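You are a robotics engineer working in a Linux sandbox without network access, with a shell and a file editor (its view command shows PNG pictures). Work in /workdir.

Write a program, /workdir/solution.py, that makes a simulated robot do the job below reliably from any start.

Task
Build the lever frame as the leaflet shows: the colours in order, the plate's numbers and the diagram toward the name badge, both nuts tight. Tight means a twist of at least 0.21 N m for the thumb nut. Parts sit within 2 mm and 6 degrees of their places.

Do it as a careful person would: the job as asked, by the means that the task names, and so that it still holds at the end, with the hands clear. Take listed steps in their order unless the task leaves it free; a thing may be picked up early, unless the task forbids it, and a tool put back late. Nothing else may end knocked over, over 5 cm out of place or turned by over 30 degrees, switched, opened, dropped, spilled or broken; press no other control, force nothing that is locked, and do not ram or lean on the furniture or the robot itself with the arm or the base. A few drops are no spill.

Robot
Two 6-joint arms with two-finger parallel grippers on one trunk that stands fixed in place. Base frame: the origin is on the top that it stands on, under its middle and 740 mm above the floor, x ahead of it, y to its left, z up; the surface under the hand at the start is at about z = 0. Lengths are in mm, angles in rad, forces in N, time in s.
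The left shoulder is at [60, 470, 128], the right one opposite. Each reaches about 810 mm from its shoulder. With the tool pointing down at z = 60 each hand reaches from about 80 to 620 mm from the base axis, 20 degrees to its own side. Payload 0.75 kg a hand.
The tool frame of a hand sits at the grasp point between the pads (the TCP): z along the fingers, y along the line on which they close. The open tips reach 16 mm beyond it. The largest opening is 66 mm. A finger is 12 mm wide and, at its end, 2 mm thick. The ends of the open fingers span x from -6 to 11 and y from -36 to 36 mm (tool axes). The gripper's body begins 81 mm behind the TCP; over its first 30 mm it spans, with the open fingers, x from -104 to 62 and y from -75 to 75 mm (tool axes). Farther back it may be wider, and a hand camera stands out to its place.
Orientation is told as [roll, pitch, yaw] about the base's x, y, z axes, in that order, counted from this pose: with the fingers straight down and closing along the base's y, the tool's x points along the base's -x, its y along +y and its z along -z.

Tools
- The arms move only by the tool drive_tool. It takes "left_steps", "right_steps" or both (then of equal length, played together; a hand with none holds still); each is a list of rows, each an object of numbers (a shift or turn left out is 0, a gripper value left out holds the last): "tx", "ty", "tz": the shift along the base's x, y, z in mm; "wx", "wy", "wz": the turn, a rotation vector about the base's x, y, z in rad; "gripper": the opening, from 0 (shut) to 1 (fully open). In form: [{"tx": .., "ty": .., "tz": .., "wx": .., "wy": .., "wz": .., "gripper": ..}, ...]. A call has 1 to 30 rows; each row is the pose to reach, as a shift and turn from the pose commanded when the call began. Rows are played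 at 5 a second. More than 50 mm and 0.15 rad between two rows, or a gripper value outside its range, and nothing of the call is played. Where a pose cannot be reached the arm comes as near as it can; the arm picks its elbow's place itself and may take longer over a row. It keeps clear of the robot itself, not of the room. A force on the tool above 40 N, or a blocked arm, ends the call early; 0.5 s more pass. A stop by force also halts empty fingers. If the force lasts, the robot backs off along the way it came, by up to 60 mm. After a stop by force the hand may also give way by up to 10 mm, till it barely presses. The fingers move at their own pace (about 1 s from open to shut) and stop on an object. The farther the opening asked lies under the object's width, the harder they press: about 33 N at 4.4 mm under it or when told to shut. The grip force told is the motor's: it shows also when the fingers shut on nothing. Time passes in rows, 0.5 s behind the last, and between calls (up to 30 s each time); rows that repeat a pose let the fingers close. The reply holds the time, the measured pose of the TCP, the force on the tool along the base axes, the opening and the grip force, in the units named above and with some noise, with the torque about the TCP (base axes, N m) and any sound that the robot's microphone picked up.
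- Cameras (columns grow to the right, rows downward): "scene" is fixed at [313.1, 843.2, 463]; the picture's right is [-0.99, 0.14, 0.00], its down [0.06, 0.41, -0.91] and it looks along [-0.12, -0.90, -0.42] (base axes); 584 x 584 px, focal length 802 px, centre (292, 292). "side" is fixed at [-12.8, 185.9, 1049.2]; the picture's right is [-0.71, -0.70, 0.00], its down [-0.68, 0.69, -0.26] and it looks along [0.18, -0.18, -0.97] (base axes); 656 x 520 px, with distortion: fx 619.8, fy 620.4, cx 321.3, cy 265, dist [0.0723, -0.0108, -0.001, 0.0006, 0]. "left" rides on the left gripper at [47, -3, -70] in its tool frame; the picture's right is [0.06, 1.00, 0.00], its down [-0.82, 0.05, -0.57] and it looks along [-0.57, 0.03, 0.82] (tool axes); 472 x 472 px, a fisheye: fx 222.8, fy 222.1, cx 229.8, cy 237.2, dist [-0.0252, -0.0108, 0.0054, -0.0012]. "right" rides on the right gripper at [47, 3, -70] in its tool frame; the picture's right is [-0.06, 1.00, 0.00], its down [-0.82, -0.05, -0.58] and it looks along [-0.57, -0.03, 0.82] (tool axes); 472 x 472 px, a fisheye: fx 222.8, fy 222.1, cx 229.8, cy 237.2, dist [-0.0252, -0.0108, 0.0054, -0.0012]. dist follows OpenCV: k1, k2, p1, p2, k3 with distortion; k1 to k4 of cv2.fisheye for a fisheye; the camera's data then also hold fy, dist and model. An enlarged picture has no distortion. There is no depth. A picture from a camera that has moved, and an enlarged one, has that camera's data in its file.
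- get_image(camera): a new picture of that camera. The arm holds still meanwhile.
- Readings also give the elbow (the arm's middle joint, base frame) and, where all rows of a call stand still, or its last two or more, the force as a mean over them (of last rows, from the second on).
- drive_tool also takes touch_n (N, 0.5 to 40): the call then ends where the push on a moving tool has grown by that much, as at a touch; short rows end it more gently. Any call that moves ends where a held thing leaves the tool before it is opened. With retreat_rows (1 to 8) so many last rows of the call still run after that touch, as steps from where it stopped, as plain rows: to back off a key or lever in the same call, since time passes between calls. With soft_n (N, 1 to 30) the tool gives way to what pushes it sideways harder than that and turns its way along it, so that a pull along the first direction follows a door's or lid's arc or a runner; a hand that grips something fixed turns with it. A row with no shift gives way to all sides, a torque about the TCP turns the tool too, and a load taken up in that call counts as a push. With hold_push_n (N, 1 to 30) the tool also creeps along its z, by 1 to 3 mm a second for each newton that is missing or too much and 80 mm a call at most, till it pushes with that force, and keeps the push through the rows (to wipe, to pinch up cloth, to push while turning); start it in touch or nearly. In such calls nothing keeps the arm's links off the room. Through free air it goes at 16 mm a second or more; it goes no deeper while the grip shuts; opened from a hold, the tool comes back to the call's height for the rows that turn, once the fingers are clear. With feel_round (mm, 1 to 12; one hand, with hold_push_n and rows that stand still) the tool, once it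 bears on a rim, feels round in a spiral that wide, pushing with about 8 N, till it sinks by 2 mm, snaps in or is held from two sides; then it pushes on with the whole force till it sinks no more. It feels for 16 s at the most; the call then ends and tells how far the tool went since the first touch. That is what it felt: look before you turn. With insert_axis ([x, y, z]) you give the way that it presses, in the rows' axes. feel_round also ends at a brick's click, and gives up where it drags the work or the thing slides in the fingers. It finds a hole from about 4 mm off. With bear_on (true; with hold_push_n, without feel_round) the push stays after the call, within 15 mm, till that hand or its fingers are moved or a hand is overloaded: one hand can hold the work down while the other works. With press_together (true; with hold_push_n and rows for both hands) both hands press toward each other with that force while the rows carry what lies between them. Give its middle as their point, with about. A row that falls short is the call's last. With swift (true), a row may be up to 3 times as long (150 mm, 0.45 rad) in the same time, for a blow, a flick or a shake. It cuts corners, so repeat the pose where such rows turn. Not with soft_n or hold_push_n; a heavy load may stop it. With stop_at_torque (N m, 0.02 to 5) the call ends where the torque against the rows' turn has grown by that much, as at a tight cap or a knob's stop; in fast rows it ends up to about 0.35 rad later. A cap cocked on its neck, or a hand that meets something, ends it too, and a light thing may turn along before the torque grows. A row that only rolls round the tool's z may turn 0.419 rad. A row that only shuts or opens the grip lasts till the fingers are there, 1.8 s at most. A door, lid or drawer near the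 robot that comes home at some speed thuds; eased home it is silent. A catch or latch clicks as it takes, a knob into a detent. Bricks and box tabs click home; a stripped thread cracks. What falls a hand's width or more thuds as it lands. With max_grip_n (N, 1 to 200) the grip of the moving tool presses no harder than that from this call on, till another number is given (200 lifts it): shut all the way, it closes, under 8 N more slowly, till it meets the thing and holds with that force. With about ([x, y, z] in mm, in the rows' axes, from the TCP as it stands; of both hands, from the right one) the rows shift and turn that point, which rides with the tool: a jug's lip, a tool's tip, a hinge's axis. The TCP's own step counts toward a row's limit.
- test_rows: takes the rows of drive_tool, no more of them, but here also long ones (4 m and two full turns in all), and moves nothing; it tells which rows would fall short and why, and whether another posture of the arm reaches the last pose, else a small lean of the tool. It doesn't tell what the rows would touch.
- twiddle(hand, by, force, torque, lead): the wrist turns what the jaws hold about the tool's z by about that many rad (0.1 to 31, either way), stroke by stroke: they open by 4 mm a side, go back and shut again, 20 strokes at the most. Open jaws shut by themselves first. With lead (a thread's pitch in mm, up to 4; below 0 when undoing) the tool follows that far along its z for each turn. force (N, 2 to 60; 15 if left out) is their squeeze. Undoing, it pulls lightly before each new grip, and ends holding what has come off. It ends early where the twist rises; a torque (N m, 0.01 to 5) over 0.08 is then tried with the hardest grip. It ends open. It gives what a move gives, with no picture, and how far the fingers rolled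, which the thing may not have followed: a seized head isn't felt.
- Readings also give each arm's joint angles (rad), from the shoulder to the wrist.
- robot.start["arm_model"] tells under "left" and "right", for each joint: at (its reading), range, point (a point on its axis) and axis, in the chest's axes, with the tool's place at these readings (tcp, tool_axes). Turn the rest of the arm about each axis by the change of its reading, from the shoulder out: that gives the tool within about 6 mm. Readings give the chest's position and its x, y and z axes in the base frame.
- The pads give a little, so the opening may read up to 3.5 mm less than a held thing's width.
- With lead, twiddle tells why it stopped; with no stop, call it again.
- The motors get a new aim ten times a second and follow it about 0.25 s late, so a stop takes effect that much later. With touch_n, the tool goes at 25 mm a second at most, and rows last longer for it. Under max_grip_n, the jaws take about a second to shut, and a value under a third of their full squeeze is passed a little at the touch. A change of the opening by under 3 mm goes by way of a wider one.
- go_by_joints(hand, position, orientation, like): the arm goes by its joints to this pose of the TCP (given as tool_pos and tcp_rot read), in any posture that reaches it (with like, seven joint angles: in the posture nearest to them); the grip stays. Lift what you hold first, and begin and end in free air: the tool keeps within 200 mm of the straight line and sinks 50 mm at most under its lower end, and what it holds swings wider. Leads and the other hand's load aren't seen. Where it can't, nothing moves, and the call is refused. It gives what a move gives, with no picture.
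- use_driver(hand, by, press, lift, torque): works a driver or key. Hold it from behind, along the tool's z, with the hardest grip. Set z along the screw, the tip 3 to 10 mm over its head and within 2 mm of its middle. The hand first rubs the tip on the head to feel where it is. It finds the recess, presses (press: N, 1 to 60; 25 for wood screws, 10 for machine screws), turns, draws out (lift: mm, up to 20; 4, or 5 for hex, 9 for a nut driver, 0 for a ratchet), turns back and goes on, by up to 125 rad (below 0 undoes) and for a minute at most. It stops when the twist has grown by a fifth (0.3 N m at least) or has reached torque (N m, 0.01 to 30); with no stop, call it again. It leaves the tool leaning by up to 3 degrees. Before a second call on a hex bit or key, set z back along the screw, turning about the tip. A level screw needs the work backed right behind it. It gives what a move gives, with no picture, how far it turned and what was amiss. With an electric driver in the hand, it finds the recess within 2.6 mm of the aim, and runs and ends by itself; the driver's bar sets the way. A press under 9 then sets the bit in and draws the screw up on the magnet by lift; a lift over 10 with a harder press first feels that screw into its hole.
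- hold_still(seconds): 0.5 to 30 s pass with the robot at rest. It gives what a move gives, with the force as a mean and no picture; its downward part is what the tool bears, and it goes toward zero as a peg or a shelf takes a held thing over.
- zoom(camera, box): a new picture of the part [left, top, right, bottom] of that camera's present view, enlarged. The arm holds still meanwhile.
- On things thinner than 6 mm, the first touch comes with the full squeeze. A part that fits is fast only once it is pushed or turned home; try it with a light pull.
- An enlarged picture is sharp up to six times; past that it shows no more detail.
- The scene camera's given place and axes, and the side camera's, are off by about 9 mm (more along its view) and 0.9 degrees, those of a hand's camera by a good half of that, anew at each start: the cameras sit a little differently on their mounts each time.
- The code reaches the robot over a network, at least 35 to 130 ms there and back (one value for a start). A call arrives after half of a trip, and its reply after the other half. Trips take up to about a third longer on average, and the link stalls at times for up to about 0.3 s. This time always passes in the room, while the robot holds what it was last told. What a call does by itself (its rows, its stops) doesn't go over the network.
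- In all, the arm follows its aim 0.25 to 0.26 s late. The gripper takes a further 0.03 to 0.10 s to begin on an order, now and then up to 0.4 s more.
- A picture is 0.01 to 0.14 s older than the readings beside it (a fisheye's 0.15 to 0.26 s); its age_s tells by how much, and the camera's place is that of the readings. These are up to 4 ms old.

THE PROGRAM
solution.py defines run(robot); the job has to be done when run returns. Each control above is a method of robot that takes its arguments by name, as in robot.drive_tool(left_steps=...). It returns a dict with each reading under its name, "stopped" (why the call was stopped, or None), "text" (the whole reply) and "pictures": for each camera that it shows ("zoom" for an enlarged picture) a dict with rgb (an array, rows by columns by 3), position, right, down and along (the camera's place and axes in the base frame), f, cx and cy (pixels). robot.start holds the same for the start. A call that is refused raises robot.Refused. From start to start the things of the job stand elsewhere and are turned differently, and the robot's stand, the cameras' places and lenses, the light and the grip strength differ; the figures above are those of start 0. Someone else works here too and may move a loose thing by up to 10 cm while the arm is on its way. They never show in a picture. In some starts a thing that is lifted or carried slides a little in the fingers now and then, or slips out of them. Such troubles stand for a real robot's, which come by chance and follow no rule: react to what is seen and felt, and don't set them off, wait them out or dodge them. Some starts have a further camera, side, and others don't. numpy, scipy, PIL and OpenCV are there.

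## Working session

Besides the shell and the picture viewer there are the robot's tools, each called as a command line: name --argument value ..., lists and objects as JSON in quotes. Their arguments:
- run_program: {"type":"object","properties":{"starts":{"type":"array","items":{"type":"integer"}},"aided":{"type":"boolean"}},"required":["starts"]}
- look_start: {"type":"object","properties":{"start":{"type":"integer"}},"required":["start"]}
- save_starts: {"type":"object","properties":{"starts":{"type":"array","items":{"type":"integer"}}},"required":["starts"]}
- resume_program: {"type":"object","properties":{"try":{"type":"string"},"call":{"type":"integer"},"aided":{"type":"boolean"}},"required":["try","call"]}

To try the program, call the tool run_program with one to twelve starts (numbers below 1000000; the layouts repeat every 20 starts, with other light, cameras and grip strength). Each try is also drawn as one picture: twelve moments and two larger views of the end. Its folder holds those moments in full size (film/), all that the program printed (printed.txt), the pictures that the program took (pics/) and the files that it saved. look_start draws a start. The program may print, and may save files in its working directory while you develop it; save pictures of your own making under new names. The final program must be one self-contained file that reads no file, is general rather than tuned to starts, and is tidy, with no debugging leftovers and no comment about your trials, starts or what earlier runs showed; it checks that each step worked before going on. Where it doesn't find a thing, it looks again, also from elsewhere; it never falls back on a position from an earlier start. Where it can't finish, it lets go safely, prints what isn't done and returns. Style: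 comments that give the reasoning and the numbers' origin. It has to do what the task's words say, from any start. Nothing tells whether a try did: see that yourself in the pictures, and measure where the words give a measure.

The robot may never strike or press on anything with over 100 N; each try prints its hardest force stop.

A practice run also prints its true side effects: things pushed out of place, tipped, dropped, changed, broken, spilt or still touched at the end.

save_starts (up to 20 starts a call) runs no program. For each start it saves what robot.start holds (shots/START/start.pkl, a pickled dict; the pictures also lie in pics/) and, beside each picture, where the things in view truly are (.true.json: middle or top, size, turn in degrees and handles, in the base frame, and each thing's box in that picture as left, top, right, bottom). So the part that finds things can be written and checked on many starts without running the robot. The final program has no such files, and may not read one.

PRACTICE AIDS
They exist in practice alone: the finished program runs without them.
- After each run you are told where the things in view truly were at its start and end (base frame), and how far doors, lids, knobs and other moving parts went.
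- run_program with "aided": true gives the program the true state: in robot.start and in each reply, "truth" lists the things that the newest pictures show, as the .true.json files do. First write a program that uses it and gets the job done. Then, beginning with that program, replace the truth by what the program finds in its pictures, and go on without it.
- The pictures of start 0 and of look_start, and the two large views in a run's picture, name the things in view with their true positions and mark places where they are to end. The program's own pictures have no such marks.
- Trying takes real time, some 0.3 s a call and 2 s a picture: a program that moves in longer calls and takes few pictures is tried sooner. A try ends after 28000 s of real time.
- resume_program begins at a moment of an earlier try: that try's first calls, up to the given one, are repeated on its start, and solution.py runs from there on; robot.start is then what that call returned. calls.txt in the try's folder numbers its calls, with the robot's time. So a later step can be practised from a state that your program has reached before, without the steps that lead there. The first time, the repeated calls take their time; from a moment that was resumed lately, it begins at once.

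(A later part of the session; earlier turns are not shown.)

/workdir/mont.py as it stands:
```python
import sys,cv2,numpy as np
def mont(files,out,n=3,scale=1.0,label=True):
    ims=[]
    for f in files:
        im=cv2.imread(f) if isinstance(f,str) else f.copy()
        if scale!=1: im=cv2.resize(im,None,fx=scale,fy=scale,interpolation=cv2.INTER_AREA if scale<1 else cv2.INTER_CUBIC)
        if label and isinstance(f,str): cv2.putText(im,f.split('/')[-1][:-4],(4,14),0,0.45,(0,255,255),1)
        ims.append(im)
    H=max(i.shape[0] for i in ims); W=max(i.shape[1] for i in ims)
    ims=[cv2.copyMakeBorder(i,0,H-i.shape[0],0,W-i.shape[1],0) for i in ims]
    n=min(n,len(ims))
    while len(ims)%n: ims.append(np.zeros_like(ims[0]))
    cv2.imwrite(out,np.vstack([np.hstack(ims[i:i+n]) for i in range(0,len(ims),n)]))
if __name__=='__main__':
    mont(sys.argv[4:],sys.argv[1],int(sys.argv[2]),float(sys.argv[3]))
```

```bash
cd /workdir && cat src/p2_vision.py && cat src/p3_arm.py
```

```text
# ----------------------------------------------------------------------------------------------
# Seeing: a shape is laid over a picture and moved till its edges lie on the picture's edges
# ----------------------------------------------------------------------------------------------

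DIRECTIONS = 8          # edges are sorted by their direction, in steps of 22.5 degrees
FAINTEST_EDGE = 5.0     # grey levels per pixel; the cameras' grain stays under it once smoothed


def lens_pixels(lens, points):
    """Column and row of points given in camera axes."""
    centre = np.array([lens["cx"], lens["cy"]])
    if lens.get("model") != "fisheye":
        return points[..., :2] / np.maximum(points[..., 2:], 1e-3) * lens["f"] + centre
    out = np.linalg.norm(points[..., :2], axis=-1, keepdims=True)
    angle = np.arctan2(out, points[..., 2:])
    bent = angle * (1 + sum(k * angle ** (2 * i + 2) for i, k in enumerate(lens["dist"])))
    return points[..., :2] * bent / np.maximum(out, 1e-9) * [lens["f"], lens["fy"]] + centre


class View:
    """One picture, the camera's pose, and the solids (the fingers) that are in its way."""

    def __init__(self, picture, camera, blockers=NOTHING):
        self.lens, self.camera, self.blockers = picture, camera, blockers
        self.image = cv2.GaussianBlur(picture["rgb"].astype(np.float32), (0, 0), 0.7)
        self.size = np.array(self.image.shape[1::-1])
        self.distances = None

    def pixels(self, points):
        return lens_pixels(self.lens, apply(inverse(self.camera), points))

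    def shows(self, points, pixels):
        inside = ((pixels > 4) & (pixels < self.size - 5)).all(-1)
        if self.lens.get("model") == "fisheye":
            inside &= np.linalg.norm(pixels - self.size / 2, axis=-1) < self.size[0] / 2 - 10
        return inside & ((points - self.camera[:3, 3]) @ self.camera[:3, 2] > 5)

    def colours(self, pixels):
        where = pixels.astype(np.float32).reshape(-1, *pixels.shape[-2:])
        found = cv2.remap(self.image, where, None, cv2.INTER_CUBIC, borderMode=cv2.BORDER_REPLICATE)
        return found.reshape(*pixels.shape[:-1], 3)

    def edge_distance(self, pixels, normals):
        """How far each pixel lies from the nearest edge that runs the same way."""
        if self.distances is None:
            gx = cv2.Sobel(self.image, cv2.CV_32F, 1, 0)
            gy = cv2.Sobel(self.image, cv2.CV_32F, 0, 1)
            channel = (gx ** 2 + gy ** 2).argmax(2)[..., None]
            gx, gy = (np.take_along_axis(g, channel, 2)[..., 0] for g in (gx, gy))
            edges = cv2.Canny(gx.astype(np.int16), gy.astype(np.int16), 5 * FAINTEST_EDGE,
                              8 * FAINTEST_EDGE, L2gradient=True) > 0
            angle, step = np.arctan2(gy, gx), np.pi / DIRECTIONS
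            self.distances = np.array([cv2.distanceTransform(
                np.uint8(~(edges & (np.abs(wrap(angle - i * step, np.pi)) < 0.9 * step))),
                cv2.DIST_L2, 3) for i in range(DIRECTIONS)])
        sort = np.round(np.arctan2(normals[:, 1], normals[:, 0]) / np.pi * DIRECTIONS).astype(int)
        at = np.clip(pixels + 0.5, 0, self.size - 1).astype(int)
        return self.distances[sort % DIRECTIONS, at[..., 1], at[..., 0]]

    def edge_offsets(self, pixels, normals, reach):
        """For each pixel, the signed way along its normal to the likeliest edge (NaN: none)."""
        way = np.arange(-reach - 1, reach + 1.01, 0.5)
        line = pixels[:, None] + way[:, None] * normals[:, None]
        side = 1.5 * normals[:, None, ::-1] * [1, -1]
        profile = (self.colours(line - side) + self.colours(line) + self.colours(line + side)) / 3
        slope = np.linalg.norm(profile[:, 2:] - profile[:, :-2], axis=2)
        before, here, after, way = slope[:, :-2], slope[:, 1:-1], slope[:, 2:], way[2:-2]
        peak = (here >= before) & (here > after) & (here > FAINTEST_EDGE)
        worth = np.where(peak, np.sqrt(here) * np.exp(-(way / reach) ** 2), 0)
        best = np.arange(len(pixels)), worth.argmax(1)
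        bend = np.minimum(before[best] - 2 * here[best] + after[best], -1e-6)
        offsets = way[best[1]] + 0.25 * (before[best] - after[best]) / bend
        return np.where(worth[best] > 0, offsets, np.nan)


class Outline:
    """The visible edge samples of a shape in one view, and how they move with the shape."""

    def __init__(self, view, shape, place, blockers, pivot=(0, 0, 0), chosen=None):
        points, tangents = shape.samples(apply(inverse(place), view.camera[:3, 3]))
        if chosen is None:
            chosen = np.flatnonzero(np.isfinite(points[:, 0]))
            world = apply(place, points[chosen])
            shown = view.shows(world, view.pixels(world))
            solids = np.concatenate([shape.solids_at(place), blockers, view.blockers])
            chosen = chosen[shown][~hidden(view.camera[:3, 3], world[shown], solids)]
        self.chosen = chosen = chosen[np.isfinite(points[chosen, 0])]
        points, tangents = points[chosen], tangents[chosen]
        nudged = points + 0.1 * np.vstack([np.zeros(3), np.eye(3)])[:, None]
        pixels = view.pixels(apply(place, nudged))
        self.pixels = pixels[0]
        shift = np.moveaxis(pixels[1:] - pixels[0], 0, 2) / 0.1        # pixels per mm, n x 2 x 3
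        self.motion = np.concatenate([shift, np.cross((points - pivot)[:, None], shift)], 2)
        along = np.einsum("nij,nj->ni", shift, tangents)
        length = np.maximum(np.linalg.norm(along, axis=1), 1e-9)
        self.normals = along[:, ::-1] * [1, -1] / length[:, None]
        # An edge seen end-on piles its samples on a few pixels; they count for that much less.
        self.weights = np.minimum(length / np.linalg.norm(shift, axis=(1, 2)) * 1.41, 1) ** 2

    def misfit(self, view, steps, cap, most=120):
        """Mean distance from the picture's edges (0 to 1) after each of these steps."""
        some = slice(None, None, len(self.pixels) // most + 1)
        pixels = self.pixels[some] + np.einsum("nij,kj->kni", self.motion[some], steps, optimize=True)
        far = np.minimum(view.edge_distance(pixels, self.normals[some]), cap) / cap
        return far @ self.weights[some] / self.weights[some].sum()


class Fit:
    def __init__(self, place, support=0.0, count=0.0, information=None):
        self.pose = place
        self.support = support          # share of the visible outline that lies on edges
        self.count = count              # samples that do
        self.information = information  # inverse covariance of shift and turn, in the part's axes
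        self.evidence = 2 * count - count / support if support else -np.inf     # these, less the others


def stepped(place, step, pivot):
    """place, shifted along its own axes and turned about its own point pivot."""
    return place @ pose(np.add(pivot, step[:3]), step[3:]) @ pose(np.negative(pivot))


def refine(views, shape, guess, spread, blockers, pivot, step, reaches):
    """Gauss-Newton on the edges' offsets, looking less and less far for each sample's edge."""
    chosen = [None] * len(views)
    for k, reach in enumerate(reaches):
        place = stepped(guess, step, pivot)
        outlines = [Outline(view, shape, place, blockers, pivot, None if k % 3 == 0 else seen)
                    for view, seen in zip(views, chosen)]
        chosen = [outline.chosen for outline in outlines]
        used = [(v, o) for v, o in zip(views, outlines) if len(o.pixels)]
        if sum(o.weights.sum() for o in outlines) < 8:
            return Fit(guess), step
        offsets = np.concatenate([v.edge_offsets(o.pixels, o.normals, reach) for v, o in used])
        rates = np.vstack([np.einsum("ni,nij->nj", o.normals, o.motion) for _, o in used])
        shares = np.concatenate([o.weights for _, o in used])
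        found = np.isfinite(offsets)
        offsets = np.where(found, offsets, 0)
        # Neighbouring samples err alike, so all of them together count as 40, each good to 0.4 px.
        trust = min(1, 40 / shares.sum()) / max(0.4, reach / 5) ** 2
        change = np.zeros(6)
        for _ in range(4):
            left = offsets - rates @ change
            weights = trust * shares * found / (1 + (left / (0.25 * reach)) ** 2)
            information = rates.T * weights @ rates
            change = np.linalg.solve(information + np.diag(spread ** -2),
                                     rates.T @ (weights * offsets) - step / spread ** 2)
        step = step + change
    count = shares @ (found * np.exp(-((offsets - rates @ change) / 1.2) ** 2))
    return Fit(stepped(guess, step, pivot), count / shares.sum(), count, information), step


def fit(views, shape, guess, spread, blockers=NOTHING, pivot=(0, 0, 0), starts=4):
    """The shape's pose near guess. spread: how far off guess may be (mm and rad, its own axes)."""
    spread = np.array(spread, float)
    outlines = [(v, Outline(v, shape, guess, blockers, pivot)) for v in views]
    outlines = [(v, o) for v, o in outlines if o.weights.sum() >= 4]
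    if not outlines:
        return Fit(guess)
    motion = np.concatenate([o.motion for _, o in outlines])
    apart = np.einsum("nij,nik->jk", motion, motion) / len(motion)    # mean square pixels a step

    def misfit(steps, cap):
        unlikely = 0.004 * ((steps / spread) ** 2).sum(1)
        return np.mean([o.misfit(v, steps, cap) for v, o in outlines], 0) + unlikely

    # Parallel edges make for many false fits: try poses at random, and follow the best few.
    chance = np.random.default_rng(0)
    steps = np.vstack([np.zeros(6), chance.normal(size=(1500, 6)) * spread * 1.2])
    cap = np.clip(np.sqrt(np.diag(apart) @ spread ** 2) / 2, 3, 8)
    for scale in (0.35, 0.15):
        best = steps[np.argsort(misfit(steps, cap))[:30]]
        steps = np.vstack([best, np.repeat(best, 25, 0) + chance.normal(size=(750, 6)) * spread * scale])
        cap = max(3, cap * 0.7)
    steps, fits = steps[np.argsort(misfit(steps, cap))[:300]], []
    while len(steps) and len(fits) < starts:
        found, step = refine(views, shape, guess, spread, blockers, pivot, steps[0],
                             (5, 4, 3, 2.5, 2, 2))
        fits.append((found.support - 0.002 * ((step / spread) ** 2).sum(), found))
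        for tried in (steps[0], step):
            steps = steps[np.einsum("kj,jl,kl->k", steps - tried, apart, steps - tried) > 2.0 ** 2]
    return max(fits, key=lambda pair: pair[0])[1]


def search(view, shape, rests, middle, half, yaws, blockers=NOTHING, most=8):
    """Likely poses of the shape anywhere in a rectangle of the table, best first.

    rests: its poses on the spot (how it lies, how high) before it is turned by one of yaws."""
    tile = 50.0                                # over this width a shape's look hardly changes
    scale = np.linalg.norm(view.camera[:3, 3] - [*middle, 0]) / view.lens["f"]      # mm a pixel
    line = np.arange(-tile / 2, tile / 2, max(2.0 * scale, 1.2))
    grid = np.array([(x, y, 0) for x in line for y in line])
    counts = np.ceil(np.array(half) * 2 / tile).astype(int)
    spots = [middle + (np.array(index) - (counts - 1) / 2) * tile for index in np.ndindex(*counts)]
    found = []
    for spot in spots:
        for yaw in yaws:
            for rest in rests:
                place = standing(*spot, 0, yaw) @ rest
                outline = Outline(view, shape, place, blockers)
                if outline.weights.sum() < 0.15 * len(shape.points):
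                    continue
                misfit = outline.misfit(view, np.c_[grid @ place[:3, :3], 0 * grid], 4, most=90)
                found.append((misfit.min(), pose(grid[misfit.argmin()]) @ place))
    poses = []
    for _, place in sorted(found, key=lambda pair: pair[0]):
        gaps = [difference(place, other) for other in poses]
        if all(np.linalg.norm(d[:3]) > 8 or np.linalg.norm(d[3:]) > 0.3 for d in gaps):
            poses.append(place)
            if len(poses) == most:
                break
    return poses


# ----------------------------------------------------------------------------------------------
# An arm: its readings are some degrees off and its joints stick, and this layer hides both
# ----------------------------------------------------------------------------------------------

JOINTS = [0, 1, 3, 4, 5, 6]     # the readings list seven joints, but the third never moves
WIDEST = 66.0                   # the gripper's largest opening
TIPS = 16.0                     # how far the fingertips reach beyond the TCP
WRIST = 171.0                   # how far the wrist lies behind the TCP
LONGEST_REACH = 596.0           # from shoulder to wrist; at 606 the elbow is straight
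POINTING_DOWN = np.diag([-1.0, 1.0, -1.0, 1.0])
# A joint stays this far (rad) behind its aim, whichever way it goes: measured by going to and fro.
# The shoulder's lag, and its droop under the arm's weight, grow with the reach; these are for 400 mm.
FRICTION_LAG = np.array([2.5, 11.5, 5.5, 1.5, 2.0, 1.0]) / 1000
DROOP = np.array([0, -35, 0, 0, 0, 0]) / 1000
# Roughly the mm that the fingertips go for one rad of each joint.
LEVERAGE = np.array([500, 500, 350, 190, 190, 50])


class Trouble(Exception):
    """A step did not work; the message says what was seen or felt."""


def hand_at(x, y, z, yaw=0.0):
    """Fingers down; at yaw 0 they close along y and the camera is on the robot's side."""
    return standing(x, y, z, yaw) @ POINTING_DOWN


def roll_of(tool):
    """How far the hand is turned about the vertical, whatever its lean."""
    m = tool @ POINTING_DOWN
    return np.arctan2(m[1, 0] - m[0, 1], m[0, 0] + m[1, 1])


def line(a, b, pace, turn=0.11):
    """Hand poses from a (left out) to b, pace mm and turn rad apart at the most.

    The wrist's roll has an end, so the hand never turns through the yaw of 180 degrees."""
    rolls = roll_of(a), roll_of(b)
    a, b = (moved(m, (0, 0, 0, 0, 0, -roll)) for m, roll in zip((a, b), rolls))
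    step, roll = difference(b, a), rolls[1] - rolls[0]
    angle = np.hypot(roll, np.linalg.norm(step[3:]))
    count = int(np.ceil(max(np.linalg.norm(step[:3]) / pace, angle / turn, 1)))
    return [moved(moved(a, step * t), (0, 0, 0, 0, 0, rolls[0] + roll * t))
            for t in np.arange(1, count + 1) / count]


def camera_of(picture):
    return from_axes(picture["right"], picture["down"], picture["along"], picture["position"])


class Arm:
    """All poses that go in and out are true ones, as far as offsets and mount are known."""

    def __init__(self, robot, side):
        self.robot, self.side = robot, side
        model, chest = robot.start["arm_model"][side], np.array(robot.start["chest position"])
        self.home = np.array(model["at"])[JOINTS]
        self.points = np.array(model["point"])[JOINTS] + chest
        self.axes = unit(np.array(model["axis"])[JOINTS])
        self.limits = np.array(model["range"])[JOINTS]
        self.home_tool = from_axes(*model["tool_axes"], model["tcp"] + chest)
        self.offsets = np.zeros(6)      # true joint angles less read ones
        self.joints = self.home         # as read
        self.note(robot.hold_still(seconds=0.5))
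        # The pose last commanded: the hand starts out told to point straight down, and sags from it.
        self.aim = hand_at(*self.read[:3, 3])
        if np.linalg.norm(difference(self.aim, self.read)) > 0.05:
            self.aim = self.read
        self.heading = np.zeros(6)      # the way each joint went last
        self.sag, self.drag = np.zeros(6), np.zeros(6)      # what is learned beyond droop and lag
        self.sag = self.solve(self.aim, self.joints) - self.joints - self.lead(self.joints)
        self.goal = self.joints         # where the last move was to end
        self.load = None                # the part in the fingers
        self.lens = robot.get_image(camera=side)["pictures"][side]
        self.told_mount = inverse(self.read) @ camera_of(self.lens)
        self.mount = self.told_mount    # the camera's true pose in tool axes

    def forward(self, joints):
        """The tool's pose at these joint angles, and how it changes with each of them."""
        m, axes, points = np.eye(4), [], []
        for axis, point, angle in zip(self.axes, self.points, joints - self.home):
            axes.append(m[:3, :3] @ axis)
            points.append(apply(m, point))
            m = m @ pose(point, axis * angle) @ pose(-point)
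        m = m @ self.home_tool
        return m, np.vstack([np.cross(axes, m[:3, 3] - points).T, np.transpose(axes)])

    def solve(self, target, joints):
        for _ in range(40):
            m, rates = self.forward(joints)
            step = np.linalg.lstsq(rates, difference(target, m), rcond=None)[0]
            size = np.abs(step).max()
            joints = joints + step * min(1, 0.3 / max(size, 1e-9))
            if size < 1e-4:
                return joints
        raise Trouble(f"the {self.side} arm cannot reach {np.round(target[:3, 3])}")

    def reaches(self, target):
        """Whether the hand gets there from its usual posture with every joint short of its end."""
        joints = self.home
        try:
            for step in line(self.home_tool, target, 400, 0.8):
                joints = self.solve(step, joints)
        except Trouble:
            return False
        joints = joints - self.offsets
        inside = (joints > self.limits[:, 0] + 0.1) & (joints < self.limits[:, 1] - 0.1)
        wrist = apply(target, (0, 0, -WRIST))
        return inside.all() and np.linalg.norm(wrist - self.points[1]) < LONGEST_REACH

    def note(self, reply):
        roll, pitch, yaw = reply[self.side + "_tcp_rot"]
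        self.read = (standing(*reply[self.side + "_tool_pos"], yaw) @ pose(turn=(0, pitch, 0))
                     @ pose(turn=(roll, 0, 0)) @ POINTING_DOWN)
        # The pose is told more finely than the joint angles, which only pick the posture.
        self.joints = self.solve(self.read, np.array(reply[self.side + "_joint angles"])[JOINTS])
        self.gap = reply[self.side + "_finger_gap"]
        self.reply = reply

    @property
    def tool(self):
        return self.forward(self.joints + self.offsets)[0]

    def lead(self, joints):
        """How far each joint's aim must lie from these angles for it to come to rest on them."""
        reach = np.linalg.norm((apply(self.forward(joints)[0], (0, 0, -110)) - self.points[1])[:2]) / 400
        lag = FRICTION_LAG * [1, reach, 1, 1, 1, 1] + self.drag
        return self.sag + DROOP * reach + lag * self.heading

    def play(self, aims, grip=None, **options):
        """Sends these aims, one a row; where a step is too long for one row, it takes several."""
        path = [self.aim]
        for aim in aims:
            path += line(path[-1], aim, 48, 0.14)
        for first in range(1, len(path), 30):
            some = path[first:first + 30]
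            rows = [dict(zip(("tx", "ty", "tz", "wx", "wy", "wz"), difference(aim, self.aim).tolist()))
                    for aim in some]
            if grip is not None:
                rows[0]["gripper"] = float(np.clip(grip / WIDEST, 0, 1))
            self.note(self.robot.drive_tool(**{self.side + "_steps": rows}, **options))
            self.aim = some[-1]
            behind = difference(self.aim, self.read)
            short = np.linalg.norm(behind[:3]) > 45 or np.linalg.norm(behind[3:]) > 0.25
            if self.reply["stopped"] or short:
                self.lose_aim()
                raise Trouble(f"the {self.side} arm stopped: {self.reply['stopped'] or 'it fell short'}")

    def lose_aim(self):
        """After the robot has moved by itself its aim is not known; it lies near the reading."""
        self.aim, self.goal = self.read, self.joints
        self.heading = np.zeros(6)
        self.sag = self.sag - self.lead(self.joints)

    def move(self, *targets, pace=35, grip=None, touching=False, rest=1):
        """Straight lines through the targets, at pace mm a row.

        Each joint's aim leads by its friction lag. What lag is left at the end is learned, unless
        the hand is touching something: then it is the push (about 1 N a mm)."""
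        joints, aims = (self.goal if touching else self.joints), []
        here = self.forward(joints + self.offsets)[0]
        for target in targets:
            steps = line(here, target, pace)
            for step in steps:
                before = joints
                joints = self.solve(step, joints + self.offsets) - self.offsets
                going = np.abs(joints - before) * LEVERAGE * len(steps) > 0.25
                self.heading = np.where(going, np.sign(joints - before), self.heading)
                aims.append(self.forward(joints + self.lead(joints))[0])
            if pace > 15 and target is not targets[-1]:
                aims.append(aims[-1])           # at speed the arm would cut the corner
            here = target
        self.goal = joints
        self.play(aims + aims[-1:] * rest, grip)
        if touching:
            return
        missed = self.goal - self.joints        # part of it is chance, so only part is made up for
        if pace > 10:
            self.sag, self.drag = self.sag + 0.5 * missed, 0.5 * self.drag
        else:
            self.sag = self.sag + 0.4 * missed
            self.drag = np.clip(self.drag + 0.4 * missed * self.heading, -FRICTION_LAG, FRICTION_LAG)

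    def settle(self, target, within=0.7, point=(0, 0, TIPS), height=1.5, turn=0.015, tries=8):
        """Corrects till this point of the tool is where target puts it: sideways, and in height."""
        for _ in range(tries):
            tool, rates = self.forward(self.joints + self.offsets)
            off = apply(target, point) - apply(tool, point)
            if np.abs(difference(target, tool)[3:]).max() > turn:
                self.move(target, pace=10)
            elif np.linalg.norm(off[:2]) > within or abs(off[2]) > height:
                # The wrist joints only move in jumps, so the big joints take up the rest; and the
                # shoulder, which jumps too, is left alone if the others keep the height well enough.
                rates = rates[:3, :3] + np.cross(rates[3:, :3].T, tool[:3, :3] @ point).T
                change = np.zeros(6)
                change[[0, 2]] = np.linalg.lstsq(rates[:2, [0, 2]], off[:2], rcond=None)[0]
                if abs(off[2] - rates[2] @ change[:3]) > 0.8 * height:
                    change[:3] = np.linalg.solve(rates, off)
                self.move(self.forward(self.joints + self.offsets + change)[0], pace=10)
            else:
                return

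    def grip(self, opening, **options):
        """Opens or shuts the fingers where they are. Returns the gap."""
        self.play([self.aim] * 2, opening, **options)
        return self.gap

    def look(self, points=None):
        """A view from the hand's camera: the whole picture, or enlarged to hold these points."""
        if points is None:
            picture = self.robot.get_image(camera=self.side)["pictures"][self.side]
        else:
            pixels = lens_pixels(self.lens, apply(inverse(self.tool @ self.mount), points))
            size = self.lens["rgb"].shape[0]
            low = np.clip(pixels.min(0) - 4, 0, size - 40)
            high = np.clip(pixels.max(0) + 4, low + 40, size)
            box = [int(edge) for edge in (*low, *high)]
            picture = self.robot.zoom(camera=self.side, box=box)["pictures"]["zoom"]
        # The arm creeps a little after a move; the camera's data say where it has got to.
        self.read = camera_of(picture) @ inverse(self.told_mount)
        self.joints = self.solve(self.read, self.joints)
        tool = self.tool
        return View(picture, tool @ self.mount, fingers_shape(self.gap).solids_at(tool))


def corners(place, x, y, z):
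    return apply(place, [(a, b, c) for a in x for b in y for c in z])


def calibrate(arms, fingers, sightings):
    """Finds each arm's joint offsets and camera mount, and the base's pose, from what they saw.

    fingers: for each arm, its fingers' fit in camera axes. sightings: (arm, its joints, the base's
    fit in camera axes). Returns the base's pose and the worst sighting's misfit, in sigmas."""
    # What to expect of the offsets (rad) and of the mount (mm, rad), from the robot's description.
    spread = np.tile([0.03, 0.01, 0.01, 0.05, 0.05, 0.05, 5, 5, 7, 0.007, 0.007, 0.007], len(arms))
    arm, joints, seen = sightings[0]
    first = arm.forward(joints + arm.offsets)[0] @ arm.mount @ seen.pose

    def take(x):
        for arm, own in zip(arms, (x[3:] * spread).reshape(-1, 12)):
            arm.offsets, arm.mount = own[:6], moved(arm.told_mount, own[6:])
        return standing(first[0, 3] + x[0], first[1, 3] + x[1], 0, yaw_of(first) + x[2] / 100)

    def misfit(seen, expected):
        # Beyond the picture's own error, the arm bends and the model errs by 0.3 mm and 0.1 degree.
        doubt = np.linalg.inv(seen.information + 1e-3 * np.eye(6)) + np.diag([0.3] * 3 + [0.0017] * 3) ** 2
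        error = difference(inverse(seen.pose) @ expected, np.eye(4))
        return np.linalg.solve(np.linalg.cholesky(doubt), error)

    def misfits(x):
        base = take(x)
        of_base = [misfit(seen, inverse(arm.forward(joints + arm.offsets)[0] @ arm.mount) @ base)
                   for arm, joints, seen in sightings]
        of_fingers = [misfit(seen, inverse(arm.mount)) for arm, seen in zip(arms, fingers)]
        return np.concatenate(of_base + of_fingers + [x[3:]])

    best = least_squares(misfits, np.zeros(3 + len(spread)), x_scale="jac", ftol=1e-4)
    return take(best.x), np.linalg.norm(best.fun[:6 * len(sightings)].reshape(-1, 6), axis=1).max()
```

```bash
cd /workdir && cat src/p4_job.py && cat src/p5_steps.py
```

```text
# ----------------------------------------------------------------------------------------------
# The bench: where the things are, and how to get a hand or a part from one place to another
# ----------------------------------------------------------------------------------------------

QUARTER = np.pi / 2
PAD_X = 3.7                     # the middle of the fingertips, in tool axes
CLUTTER_TOP = 20.0              # the boards, with their pockets and rails, are no higher
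# The leaflet's levers 1 to 6, and how their paint looks in this room's light.
PAINTS = {"yellow": (160, 125, 28), "red": (125, 35, 28), "blue": (48, 56, 85),
          "black": (42, 39, 35), "brown": (85, 54, 34), "white": (180, 170, 155)}


class Part:
    def __init__(self, name, shape, place):
        self.name, self.shape, self.pose = name, shape, place
        self.held = None        # its pose in tool axes while a hand has it


def level(place, z):
    return standing(place[0, 3], place[1, 3], z, yaw_of(place))


def surroundings(points, place):
    """A box round a part's points. Enlarged more than this, rounded edges are too broad to find."""
    low, high = points.min(0), points.max(0)
    x, y = ((min(low[i] - 8, -24), max(high[i] + 8, 24)) for i in (0, 1))
    return corners(place, x, y, (low[2], high[2]))


def paint_of(view, place, blockers):
    """The logarithm of a lever's colour, taken from its block."""
    spots = [(x, y, BLOCK_TOP) for x in (-5, 0, 5) for y in (-18, -13, 10, 14, 18)]
    spots += [(x, y, z) for x in span(9) for y in (-15, -5, 5, 15) for z in (16, 22, 28)]
    spots = apply(place, spots)
    solids = np.concatenate([LEVER.solids_at(place), blockers, view.blockers])
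    spots = spots[~hidden(view.camera[:3, 3], spots, solids)]
    return np.log(np.median(view.colours(view.pixels(spots)), 0).clip(0) + 10)


class Bench:
    def __init__(self, robot):
        self.robot = robot
        self.left, self.right = Arm(robot, "left"), Arm(robot, "right")
        self.base = None
        self.parts = []

    def blockers(self, *but):
        solids = [part.shape.solids_at(part.pose) for part in self.parts if part not in but]
        return np.concatenate([NOTHING] + solids)

    def room(self, arm, tool, gap, but=None):
        """How far the hand at this pose, and what it holds, stay from everything else."""
        bodies = [(hand_shape(round(gap)), tool)]
        if arm.load:
            bodies.append((arm.load.shape, tool @ arm.load.held))
        other = self.right if arm is self.left else self.left
        others = [(p.shape, p.pose) for p in self.parts if p not in (arm.load, but)]
        others += [(LEAFLET, np.eye(4)), (hand_shape(WIDEST), other.read)]
        return min(clearance(*body, *other) for body in bodies for other in others)

    def travel(self, arm, target, grip=None):
        """Takes the hand there by the shortest way that keeps 15 mm off all things."""
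        start, gap = arm.tool, max(arm.gap, grip or 0)
        ends = [(end[:3, 3], self.room(arm, end, gap)) for end in (start, target)]

        def free(a, b):
            poses, i = line(a, b, 5, 0.04), 0
            while i < len(poses):
                # Near its ends the way cannot be freer than they are.
                need = min(15, *(room - 3 + 0.1 * np.linalg.norm(poses[i][:3, 3] - at) for at, room in ends))
                spare = self.room(arm, poses[i], gap) - need
                if spare < 0:
                    return False
                i += 1 + int(spare / 10)
            return True

        # Ways lead over things, or along the free strip between the work and the robot.
        aside = 130 if arm is self.left else -130
        spots = [start, target]
        for end in (start, target):
            heights = [0] + [z - end[2, 3] for z in range(80, 290, 34) if z > end[2, 3] + 10]
            spots += [pose((x, y, z)) @ end for x, y in ((0, 0), (-80, 0), (-80, aside)) for z in heights
                      if (x or z) and end[0, 3] + x > 140]
        places = np.array([spot[:3, 3] for spot in spots])
        costs = np.linalg.norm(places[:, None] - places, axis=2) + 60          # a corner takes time too
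        reaches = functools.cache(lambda i: i < 2 or arm.reaches(spots[i]))
        passes = functools.cache(lambda i, j: free(spots[i], spots[j]))
        while True:
            before = dijkstra(costs, indices=0, return_predecessors=True)[1]
            if before[1] < 0:
                raise Trouble(f"the {arm.side} hand finds no free way to {np.round(target[:3, 3])}")
            way = [1]
            while way[0]:
                way.insert(0, before[way[0]])
            for i, j in zip(way, way[1:]):
                if not reaches(j):
                    costs[:, j] = np.inf
                    break
                if not passes(i, j):
                    costs[i, j] = np.inf
                    break
            else:
                return arm.move(*[spots[i] for i in way[1:]], grip=grip, rest=2)

    def park(self, arm):
        self.travel(arm, hand_at(290, 310 if arm is self.left else -300, 225))

    def survey(self):
        """Calibrates both arms on the base, which each of them looks at from four sides."""
        arms, fingers, sightings = (self.left, self.right), [], []
        for arm in arms:
            self.park(arm)
            shape = fingers_shape(arm.gap)
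            shape.solids = NOTHING
            seen = fit([View(arm.look().lens, arm.told_mount)], shape, np.eye(4), [5, 4, 7] + [0.008] * 3)
            seen.pose = inverse(arm.told_mount) @ seen.pose
            arm.mount = inverse(seen.pose)
            fingers.append(seen)
        for arm, sign in zip(arms, (1, -1)):
            for x, y, z, yaw in ((300, 130, 210, 0), (270, 70, 150, -90), (290, 0, 150, 0), (220, 40, 180, 45)):
                arm.move(hand_at(x, 20 + sign * y, z, sign * np.radians(yaw)), rest=2)
                view = arm.look()
                guesses = search(view, BASE, [standing(0, 0, -12), standing(0, 0, 12)], np.array([280, 45]),
                                 (75, 75), np.radians(np.arange(-120, -59, 5)), most=4)
                seen = max((fit([view], BASE, guess, [6, 6, 12, 0.06, 0.06, 0.03], starts=2)
                            for guess in guesses), key=lambda f: f.count)
                seen.pose = inverse(view.camera) @ seen.pose
                sightings.append((arm, arm.joints, seen))
            self.park(arm)
        place, worst = calibrate(arms, fingers, sightings)
        self.base = Part("base", BASE, place)
        self.parts.append(self.base)
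        return worst

    def spot(self, view, shape, z, middle, half, yaws, count, apart):
        """The best few sightings of a shape that stands at height z."""
        guesses = search(view, shape, [standing(0, 0, z)], np.array(middle), half, np.radians(yaws),
                         self.blockers(), most=4 + 2 * count)
        spread = [2, 2, 1, 0.005, 0.005, 0.08 if len(yaws) > 1 else 0.001]
        fits = [fit([view], shape, guess, spread, self.blockers(), starts=2) for guess in guesses]
        best = []
        for seen in sorted(fits, key=lambda f: -f.evidence):
            if all(np.linalg.norm((seen.pose - other.pose)[:2, 3]) > apart for other in best):
                best.append(seen)
        return best[:count]

    def take_stock(self):
        view = self.left.look()
        seen = self.spot(view, LEVER, BOARD_TOP, (265, 325), (125, 125), range(-130, -49, 10), 6, 35)
        solids = [LEVER.solids_at(one.pose) for one in seen]
        paints = np.array([paint_of(view, one.pose, np.concatenate(solids)) for one in seen])
        # The six together tell the picture's brightness and colour cast.
        known = np.log(np.array(list(PAINTS.values())) + 10)
        unlike = np.linalg.norm((known - known.mean(0))[:, None] - (paints - paints.mean(0)), axis=2)
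        say('paint', np.round(np.exp(paints) - 10)[linear_sum_assignment(unlike)[1]].astype(int).tolist(), [round(f.support, 2) for f in seen])
        self.levers = [Part(f"{name} lever", LEVER, level(seen[i].pose, BOARD_TOP))
                       for name, i in zip(PAINTS, linear_sum_assignment(unlike)[1])]
        self.parts += self.levers
        self.right.move(hand_at(245, -290, 195), rest=2)
        view = self.right.look()
        found = []
        for name, shape, z, yaws, count in (("diagram", DIAGRAM, BOARD_TOP, range(-110, -69, 5), 1),
                                            ("plate", PLATE, PLATE_REST, range(-110, -69, 5), 1),
                                            ("pillar", PILLAR, BOARD_TOP, [0], 2), ("nut", NUT, BOARD_TOP, [0, 10, 20], 2)):
            seen = self.spot(view, shape, z, (290, -285), (150, 150), yaws, count, 20)
            say(name, [(np.round(xyzw(f.pose)[[0, 1, 2, 5]]).tolist(), round(f.support, 2)) for f in seen])
            found.append([Part(name, shape, level(one.pose, z)) for one in seen])
            self.parts += found[-1]
        (self.diagram,), (self.plate,), self.pillars, self.nuts = found

    def check(self, arm, part, spread=2.0):
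        """Looks closely at a part that stands, and notes where it is."""
        view = arm.look(surroundings(part.shape.hull, part.pose))
        turn = 0.001 if part.shape is PILLAR else spread / np.abs(part.shape.hull[:, :2]).max() * 0.4
        seen = fit([view], part.shape, part.pose, [spread, spread, 0.7, 0.003, 0.003, turn], self.blockers(part))
        say('check', part.name, round(seen.support, 2), np.round(xyzw(inverse(part.pose) @ seen.pose), 1))
        if seen.support < 0.55:
            raise Trouble(f"the {part.name} is not where it was")
        part.pose = level(seen.pose, part.pose[2, 3])

    def pick(self, arm, part, grasp, width, turns=(0,)):
        """grasp: the tool's pose in the part's axes. turns: those that leave the part looking the same."""
        opening = min(width + 22, WIDEST)

        def worth(place):
            tool = place @ grasp
            if not arm.reaches(tool):
                return -np.inf
            return min(self.room(arm, tool, opening, part), 12) - 3 * abs(roll_of(tool))

        part.pose = max((part.pose @ standing(0, 0, 0, turn) for turn in turns), key=worth)
        if worth(part.pose) < -8:
            raise Trouble(f"the {arm.side} hand cannot get at the {part.name}")
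        over = apply(part.pose, part.shape.hull)[:, 2].max() - apply(part.pose @ grasp, (0, 0, TIPS))[2]
        self.travel(arm, raised(part.pose @ grasp, over + 18), grip=opening)
        self.check(arm, part)
        arm.move(raised(part.pose @ grasp, over), part.pose @ grasp, pace=12)
        arm.settle(part.pose @ grasp)
        gap = arm.grip(0)
        say('gap', gap, arm.reply[arm.side + '_grasp_force'], np.round(xyzw(inverse(part.pose @ grasp) @ arm.tool), 1))
        if not width - 3.5 < gap < width + 2:
            arm.grip(opening)
            raise Trouble(f"the fingers closed to {gap:.0f} mm on the {part.name}")
        arm.load, part.held = part, inverse(arm.tool) @ part.pose
        # The fingers draw the part into their middle.
        part.held[1, 3] -= apply(part.held, apply(grasp, (0, 0, TIPS)))[1]
        here = arm.tool
        arm.move(raised(here, 16), pace=6, rest=0)
        arm.move(raised(here, 32))

    def sight(self, arm):
        """Tells how the held part sits in the fingers and where the base is."""
        part = arm.load
        close = arm.look(surroundings(part.shape.hull[part.shape.hull[:, 2] < 40], arm.tool @ part.held))
        wide = arm.look()
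        # The part can slide on the pads and swing about the line between them, but hardly otherwise.
        across = np.abs(part.held[1, :3]) > 0.7
        spread = np.r_[np.where(across, 0.4, 1.0), np.where(across, 0.03, 0.007)]
        if part.shape is PILLAR:
            spread[5] = 0.001
        pads = apply(inverse(part.held), (PAD_X, 0, TIPS - 3))
        seen = fit([close], part.shape, arm.tool @ part.held, spread, self.blockers(part), pads)
        slid = xyzw(inverse(arm.tool @ part.held) @ seen.pose)
        if seen.support < 0.5:
            raise Trouble(f"the {part.name} is no longer seen in the fingers")
        part.pose, part.held = seen.pose, inverse(arm.tool) @ seen.pose
        base = fit([close, wide], BASE, level(self.base.pose, 0), [1.5, 1.5, 1, 0.003, 0.003, 0.006],
                   self.blockers(self.base), pivot=apply(inverse(self.base.pose), part.pose[:3, 3]) * [1, 1, 0])
        say('sight', round(seen.support, 2), np.round(slid, 1), 'base', round(base.support, 2), np.round(xyzw(inverse(self.base.pose) @ base.pose), 1))
        if base.support < 0.4:
            raise Trouble("the base is not where it was")
        self.base.pose = base.pose

    def let_go(self, arm, wider, rise):
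        part = arm.load
        part.pose = arm.tool @ part.held
        arm.grip(min(arm.gap + wider, WIDEST))
        arm.load = part.held = None
        arm.move(raised(arm.tool, rise), pace=12)

# ----------------------------------------------------------------------------------------------
# The leaflet's steps
# ----------------------------------------------------------------------------------------------

class Job(Bench):
    def set_lever(self, number):
        arm, lever = self.left, self.levers[number]
        seat = standing(SOCKET_X[number], ROW_Y, SLAB_TOP)
        self.pick(arm, lever, hand_at(0, PAD_X - 2, 97, QUARTER), 6)
        # The socket has 0.3 mm of play and no chamfer, and the arm is good to 1 mm. So the lever
        # leans, dips its lowest corner in, slides it into the socket's corner and stands up there.
        corner, mouth = np.array([-9, -22, 0]), np.array([-9.3, -22.3, GRID_TOP - SLAB_TOP])

        def at(x, y, z, lean):
            dipped = pose(mouth + (x, y, z), lean * np.radians([3, -4.5, 0])) @ pose(-corner)
            return self.base.pose @ seat @ dipped @ inverse(lever.held)

        self.travel(arm, at(12, 0, 24, 0.5))
        for _ in range(4):
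            arm.move(at(2, 2, 9, 1), pace=10)
            self.sight(arm)
            arm.move(at(2, 2, 3, 1), pace=5)
            arm.settle(at(2, 2, 3, 1), 0.8, apply(lever.held, corner))
            arm.move(at(2, 2, -2.5, 1), at(-2, -2, -5, 1), at(-1.5, -1.5, -9, 0.5), at(-0.5, -0.5, -12.5, 0),
                     touching=True, pace=1.5)
            self.sight(arm)
            off = xyzw(inverse(self.base.pose @ seat) @ lever.pose)
            say('SEAT', lever.name, np.round(off, 1), arm.reply['left_ft_force'])
            if off[2] < 3:
                return self.let_go(arm, 9, 50)
            arm.move(at(0, 0, 6, 0), touching=True, pace=5)
        raise Trouble(f"the {lever.name} does not go into its socket")

    def hand_over(self, part, grasp, width, turns):
        """The left stud is beyond the right arm's reach, so its parts go by way of the table."""
        arm = self.right
        self.pick(arm, part, grasp, width, turns)
        spot = level(self.base.pose @ pose((30, -112, 0)), 0) @ standing(0, 0, 0, np.pi) @ inverse(part.held)
        self.travel(arm, raised(spot, 35))
        arm.move(raised(spot, 5), pace=12)
        arm.settle(raised(spot, 5), 2, tries=2)
        arm.move(raised(spot, -1.5), touching=True, pace=2)
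        self.let_go(arm, 16, 40)
        part.pose = level(part.pose, 0)
        self.park(arm)

    def set_pillar(self, pillar, side):
        arm = self.right if side > 0 else self.left
        grasp, turns = hand_at(PAD_X, 0, PILLAR_TOP + 3), np.arange(12) * np.pi / 6
        if arm is self.left:
            self.hand_over(pillar, grasp, 18, turns)
        self.pick(arm, pillar, grasp, 18, turns)
        # The camera goes on the outer side, where it clears the levers.
        seat = standing(side * STUD_X, ROW_Y, 0, np.pi if side > 0 else 0)

        def at(z):
            return self.base.pose @ seat @ pose((0, 0, z)) @ inverse(pillar.held)

        self.travel(arm, at(STUD_TOP + 20))
        for _ in range(4):
            arm.move(at(STUD_TOP + 7), pace=10)
            self.sight(arm)
            arm.move(at(STUD_TOP + 3), pace=5)
            arm.settle(at(STUD_TOP + 3), 0.5, pillar.held[:3, 3])
            say('over', np.round(xyzw(inverse(self.base.pose @ seat) @ arm.tool @ pillar.held), 1))
            arm.move(at(STUD_TOP - 8), touching=True, pace=1.5)
            off = xyzw(inverse(self.base.pose @ seat) @ arm.tool @ pillar.held)
            say('PILLAR', np.round(off, 1), arm.reply[arm.side + '_ft_force'])
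            if off[2] < STUD_TOP - 4.5:
                arm.move(at(SLAB_TOP - 1), touching=True, pace=5)
                self.sight(arm)
                say('DOWN', np.round(xyzw(inverse(self.base.pose @ seat) @ pillar.pose), 1), arm.reply[arm.side + '_ft_force'])
                self.let_go(arm, 12, 50)
                return self.park(arm)
            arm.move(at(STUD_TOP + 5), touching=True, pace=5)
        raise Trouble("the pillar does not go on its stud")

    def set_plate(self):
        arm, plate = self.right, self.plate
        # Held off its middle, so that the camera comes down beyond the last lever.
        self.pick(arm, plate, hand_at(55, 0, TIPS - 2, np.pi), 50)
        seat = standing(0, ROW_Y, 0)

        def at(z, y=0):
            return self.base.pose @ seat @ pose((0, y, z)) @ inverse(plate.held)

        def off():
            return np.round(xyzw(inverse(self.base.pose @ seat) @ arm.tool @ plate.held), 1)

        top = SLAB_TOP + LEVER_TOP
        self.travel(arm, at(top + 22, 2))
        self.sight(arm)
        arm.move(at(top + 9, 2), pace=10)
        self.sight(arm)
        arm.settle(at(top + 6, 2), 0.6, plate.held[:3, 3], turn=0.006)
        say('over', off())
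        arm.move(at(top - 12, 2), touching=True, pace=2)
        self.sight(arm)
        say('PLATE', off(), arm.reply['right_ft_force'])
        arm.move(at(top - 35, 1), at(STUD_TOP + 8), touching=True, pace=4)
        self.sight(arm)
        say('PLATE', off(), arm.reply['right_ft_force'])
        arm.settle(at(STUD_TOP + 4), 0.5, plate.held[:3, 3], turn=0.005)
        say('over', off())
        arm.move(at(STUD_TOP - 8), touching=True, pace=1.5)
        self.sight(arm)
        say('PLATE', off(), arm.reply['right_ft_force'])
        arm.move(at(SLAB_TOP + PILLAR_TOP - 1), touching=True, pace=2)
        self.sight(arm)
        say('PLATE', off(), arm.reply['right_ft_force'])
        self.let_go(arm, 12, 95)
        self.park(arm)
```

```bash
cd /workdir && cat src/hooks.py && cat src/dev_a.py src/dev_b.py src/dev_c.py && cat dev.py
```

```text
# ---- development hooks ----
import pickle, base64, zlib, time, os, traceback
np.set_printoptions(precision=2, suppress=True, linewidth=170)
LOG = dict(fits=[], moves=[], looks=[], truth=[], notes=[], replies=[], pics=[])
class Spy:
    def __init__(s, robot, n=0):
        s.r, s.n, s.start, s.Refused, s.t, s.truth = robot, n, robot.start, robot.Refused, 0, {}
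        s.see(robot.start)
    def see(s, out):
        s.t = out.get('time', s.t)
        tr = out.get('truth')
        if tr:
            LOG['truth'].append((s.n, tr))
    def __getattr__(s, name):
        if name.startswith('__'): raise AttributeError(name)
        def call(**k):
            out = getattr(s.r, name)(**k); s.n += 1; s.see(out)
            for c, p in (out.get('pictures') or {}).items(): p['call'] = s.n; p['cam'] = c; LOG['pics'].append(s.n)
            if name not in ('zoom', 'get_image'):
                LOG['replies'].append((s.n, name, {a: b for a, b in k.items() if 'steps' not in a}, {a: b for a, b in out.items() if a not in ('pictures', 'truth', 'arm_model')}))
            return out
        return call
SPY = [None]
def shape_name(shape):
    return next((k for k, v in globals().items() if v is shape), None) or shape
def light(v):
    return ({k: x for k, x in v.lens.items() if k != 'rgb'}, v.camera, v.blockers)
_fit = fit
def fit(views, shape, guess, spread, blockers=NOTHING, pivot=(0, 0, 0), starts=4):
    f = _fit(views, shape, guess, spread, blockers, pivot, starts)
    name = shape_name(shape)
    LOG['fits'].append(dict(views=[light(v) for v in views], shape=name if isinstance(name, str) else dict(name.__dict__), guess=guess, spread=spread, blockers=blockers, pivot=pivot, starts=starts,
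                            pose=f.pose, support=f.support, count=f.count, information=f.information, n=SPY[0].n))
    return f
_move = Arm.move
def move(self, *a, **k):
    before = self.joints
    try: return _move(self, *a, **k)
    finally: LOG['moves'].append(dict(n=SPY[0].n, side=self.side, before=before, goal=self.goal, joints=self.joints, aim=self.solve(self.aim, self.joints), heading=self.heading, sag=self.sag, k=k,
                                      off=difference(self.tool, self.forward(self.goal + self.offsets)[0]), tool=self.tool))
Arm.move = move
_look = Arm.look
def look(self, points=None):
    v = _look(self, points)
    LOG['looks'].append(dict(n=SPY[0].n, side=self.side, view=light(v), joints=self.joints, gap=self.gap, tool=self.tool, mount=self.mount, offsets=self.offsets))
    return v
Arm.look = look
def freeze(o):
    if isinstance(o, Spy): return ('@spy',)
    if isinstance(o, Shape): return ('@shape', shape_name(o))
    if isinstance(o, dict): return {k: freeze(v) for k, v in o.items()}
    if isinstance(o, list): return [freeze(v) for v in o]
    if type(o).__name__ in ('Arm', 'Job', 'Part', 'Fit'): return ('@obj', type(o).__name__, id(o), freeze(o.__dict__))
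    if isinstance(o, np.ndarray) and o.dtype == np.uint8: return np.zeros_like(o)
    return o
def thaw(o, seen):
    if isinstance(o, tuple) and o and isinstance(o[0], str) and o[0][:1] == '@':
        if o[0] == '@spy': return SPY[0]
        if o[0] == '@shape': return globals()[o[1]]
        if o[2] not in seen:
            seen[o[2]] = x = object.__new__(globals()[o[1]]); x.__dict__.update(thaw(o[3], seen))
        return seen[o[2]]
    if isinstance(o, dict): return {k: thaw(v, seen) for k, v in o.items()}
    if isinstance(o, list): return [thaw(v, seen) for v in o]
    return o
def checkpoint(job, name):
    SPY[0].hold_still(seconds=0.5)
    pickle.dump((SPY[0].n, freeze(job)), open(f'ck_{name}.pkl', 'wb')); print('checkpoint', name, 'call', SPY[0].n, 't', SPY[0].t)
def restore():
    SPY[0].n, state = pickle.loads(zlib.decompress(base64.b64decode(CKPT)))
    job = thaw(state, {}); JOB.append(job)
    for a in (job.left, job.right):
        if not hasattr(a, 'drag'): a.drag = np.zeros(6); h = a.heading; a.heading = 0 * h; s = a.sag; a.sag = 0 * s; a.sag = s - a.lead(a.joints); a.heading = h
    return job
def say(*a): print(f'[{SPY[0].n} {SPY[0].t:.0f}s]', ' '.join(str(x) for x in a).replace('np.float64', '').replace('  ', ' ').replace('  ', ' '))
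def xyzw(m): return np.r_[m[:3, 3], np.degrees(turn_of(m))]
JOB = []
_init = Bench.__init__
def init(self, robot): JOB.append(self); _init(self, robot)
Bench.__init__ = init
_run = globals().get('run')
def run(robot):
    SPY[0] = Spy(robot); t = time.time()
    try: experiment(SPY[0])
    except Exception:
        traceback.print_exc(limit=-3, file=__import__('sys').stdout)
        if JOB: pickle.dump((SPY[0].n, freeze(JOB[-1])), open('ck_fail.pkl', 'wb'))
    finally:
        pickle.dump(LOG, open('log.pkl', 'wb')); print('calls', SPY[0].n, 'time', SPY[0].t, 'real', round(time.time() - t))
def experiment(robot):
    job = Job(robot); say('survey', job.survey()); job.take_stock()
    job.left.move(pose((230, 50, 220), (0, -.5, 0)) @ hand_at(0, 0, 0), rest=2); job.left.look()
    for k in range(6): job.set_lever(k)
    job.park(job.left); checkpoint(job, 'levers')
    a, b = sorted(job.pillars, key=lambda p: -p.pose[1, 3])
    job.set_pillar(a, -1); job.set_pillar(b, 1); checkpoint(job, 'pillars')
def experiment(robot):
    job = restore(); job.set_plate(); checkpoint(job, 'plate')
def tr(name):
    return [(t['centre'], t['yaw'], t['tilt']) for t in LOG['truth'][-1][1] if t['name'] == name]
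def experiment(robot):
    job = restore(); arm = job.right; job.parts = [p for p in job.parts if p not in job.nuts]
    job.travel(arm, hand_at(245, -290, 195)); S = job.spot(arm.look(), NUT, BOARD_TOP, (290, -285), (150, 150), [0, 10, 20], 2, 20); say([(xyzw(f.pose), f.support, f.count) for f in S])
    job.nuts = [Part('nut', NUT, level(f.pose, BOARD_TOP)) for f in S]; job.parts += job.nuts; nut = max(job.nuts, key=lambda p: p.pose[1, 3])
    job.pick(arm, nut, hand_at(0, 0, TIPS + 4), 29, np.arange(12) * np.pi / 6)
    seat = standing(STUD_X, ROW_Y, 0, np.pi)
    def at(z, turn=0): return job.base.pose @ seat @ standing(0, 0, z, turn) @ inverse(nut.held)
    def off(): return np.round(xyzw(inverse(job.base.pose @ seat) @ arm.tool @ nut.held), 1)
    job.travel(arm, at(STUD_TOP + 22)); job.sight(arm); arm.move(at(STUD_TOP + 7), pace=10); job.sight(arm)
    arm.settle(at(STUD_TOP + 3), .5, nut.held[:3, 3]); say('over', off(), xyzw(nut.held))
    checkpoint(job, 'overnut')
    arm.move(at(STUD_TOP - 4), touching=True, pace=1); say('on', off(), arm.reply['right_ft_force'], tr('thumb nut'))
    for by in (1.0, 3.0, 6.0):
        t = robot.t; r = robot.twiddle(hand='right', by=by, lead=1.25); arm.note(r)
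        say(round(robot.t - t, 1), 's', off(), tr('thumb nut'), tr('lever frame base'), tr('white signal lever')); print(r['stopped'], [l for l in r['text'].splitlines() if not l.startswith(('left', 'chest', 'right_joint', 'right_elbow'))])
        arm.look(); arm.look(surroundings(NUT.hull, job.base.pose @ seat @ pose((0, 0, 66))))
import sys,pickle,json,time,glob,os
import numpy as np, cv2
for f in sorted(glob.glob('/workdir/src/p[0-9]*.py')): exec(open(f).read())
from mont import mont
np.set_printoptions(precision=2,suppress=True,linewidth=170)
def xyzw(m): return np.r_[m[:3,3],np.degrees(turn_of(m))]
def overlay(view,items,scale=1,im=None):
    if im is None: im=cv2.resize(view.lens['rgb'][:,:,::-1],None,fx=scale,fy=scale,interpolation=cv2.INTER_CUBIC)
    for shape,place,bl in items:
        o=Outline(view,shape,place,bl)
        if not len(o.pixels): continue
        d=view.edge_offsets(o.pixels,o.normals,2)
        for u,n,e,w in zip(o.pixels,o.normals,d,o.weights):
            if w<0.05: continue
            p=(u+0.5)*scale-0.5; t=np.array([-n[1],n[0]])*1.2*scale**.5
            cv2.line(im,tuple(np.round((p-t)*16).astype(int)),tuple(np.round((p+t)*16).astype(int)),(0,255,0) if abs(e)<0.7 else (0,0,255),1,cv2.LINE_AA,4)
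    return im
def truth(s):
    th={}
    for c in ['scene','side','left','right']:
        p=f'/workdir/shots/{s%20}/pics/000_{c}.true.json'
        if os.path.exists(p):
            for t in json.load(open(p))['things']: th[t['name']]=t
    return th
class Run:
    def __init__(s,name):
        s.dir=glob.glob(f'/workdir/runs/{name}')[0]; s.log=pickle.load(open(s.dir+'/log.pkl','rb')); s.__dict__.update(s.log); s.start=int(s.dir.split('start')[-1])
        files=sorted(glob.glob(s.dir+'/pics/*.png'),key=lambda f:int(os.path.basename(f).split('_')[0]))
        calls=s.log.get('pics') or [int(l.split()[0]) for l in open(s.dir+'/calls.txt') if l.split()[-1] in('zoom','get_image')]
        s.file=dict(zip(calls[::-1],files[::-1]))
    def rgb(s,lens): return cv2.imread(s.file[lens['call']])[:,:,::-1].copy()
    def view(s,v): return View(dict(v[0],rgb=s.rgb(v[0])),v[1],v[2])
    def shape(s,f):
        if isinstance(f['shape'],str): return globals()[f['shape']]
        x=Shape(1); x.__dict__.update(f['shape']); return x
    def show(s,n,scale=1):
        "all fits made on the picture of call n"
        im=None
        for f in s.fits:
            for v in f['views']:
                if v[0]['call']==n: im=overlay(s.view(v),[(s.shape(f),f['pose'],f['blockers'])],scale,im)
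        if im is None: im=cv2.resize(cv2.imread(s.file[n]),None,fx=scale,fy=scale)
        cv2.putText(im,str(n),(4,16),0,0.55,(0,255,255),2); return im
    def true(s,n=None):
        "newest truth of each thing up to call n"
        out={}
        for k,tr in s.truth:
            if n is not None and k>n: break
            for t in tr: out[t['name']]=t
        return out
def mkarm(fr):
    a=object.__new__(Arm); a.__dict__.update(fr[3]); return a

def say(*a): print(*a)
def thaw(o, seen):
    if isinstance(o, tuple) and o and isinstance(o[0], str) and o[0][:1] == '@':
        if o[0] == '@spy': return None
        if o[0] == '@shape': return globals()[o[1]]
        if o[2] not in seen:
            seen[o[2]] = x = object.__new__(globals()[o[1]]); x.__dict__.update(thaw(o[3], seen))
        return seen[o[2]]
    if isinstance(o, dict): return {k: thaw(v, seen) for k, v in o.items()}
    if isinstance(o, list): return [thaw(v, seen) for v in o]
    return o
def loadjob(run,name='fail'): return thaw(pickle.load(open(glob.glob(f'/workdir/runs/{run}')[0]+f'/ck_{name}.pkl','rb'))[1],{})
```

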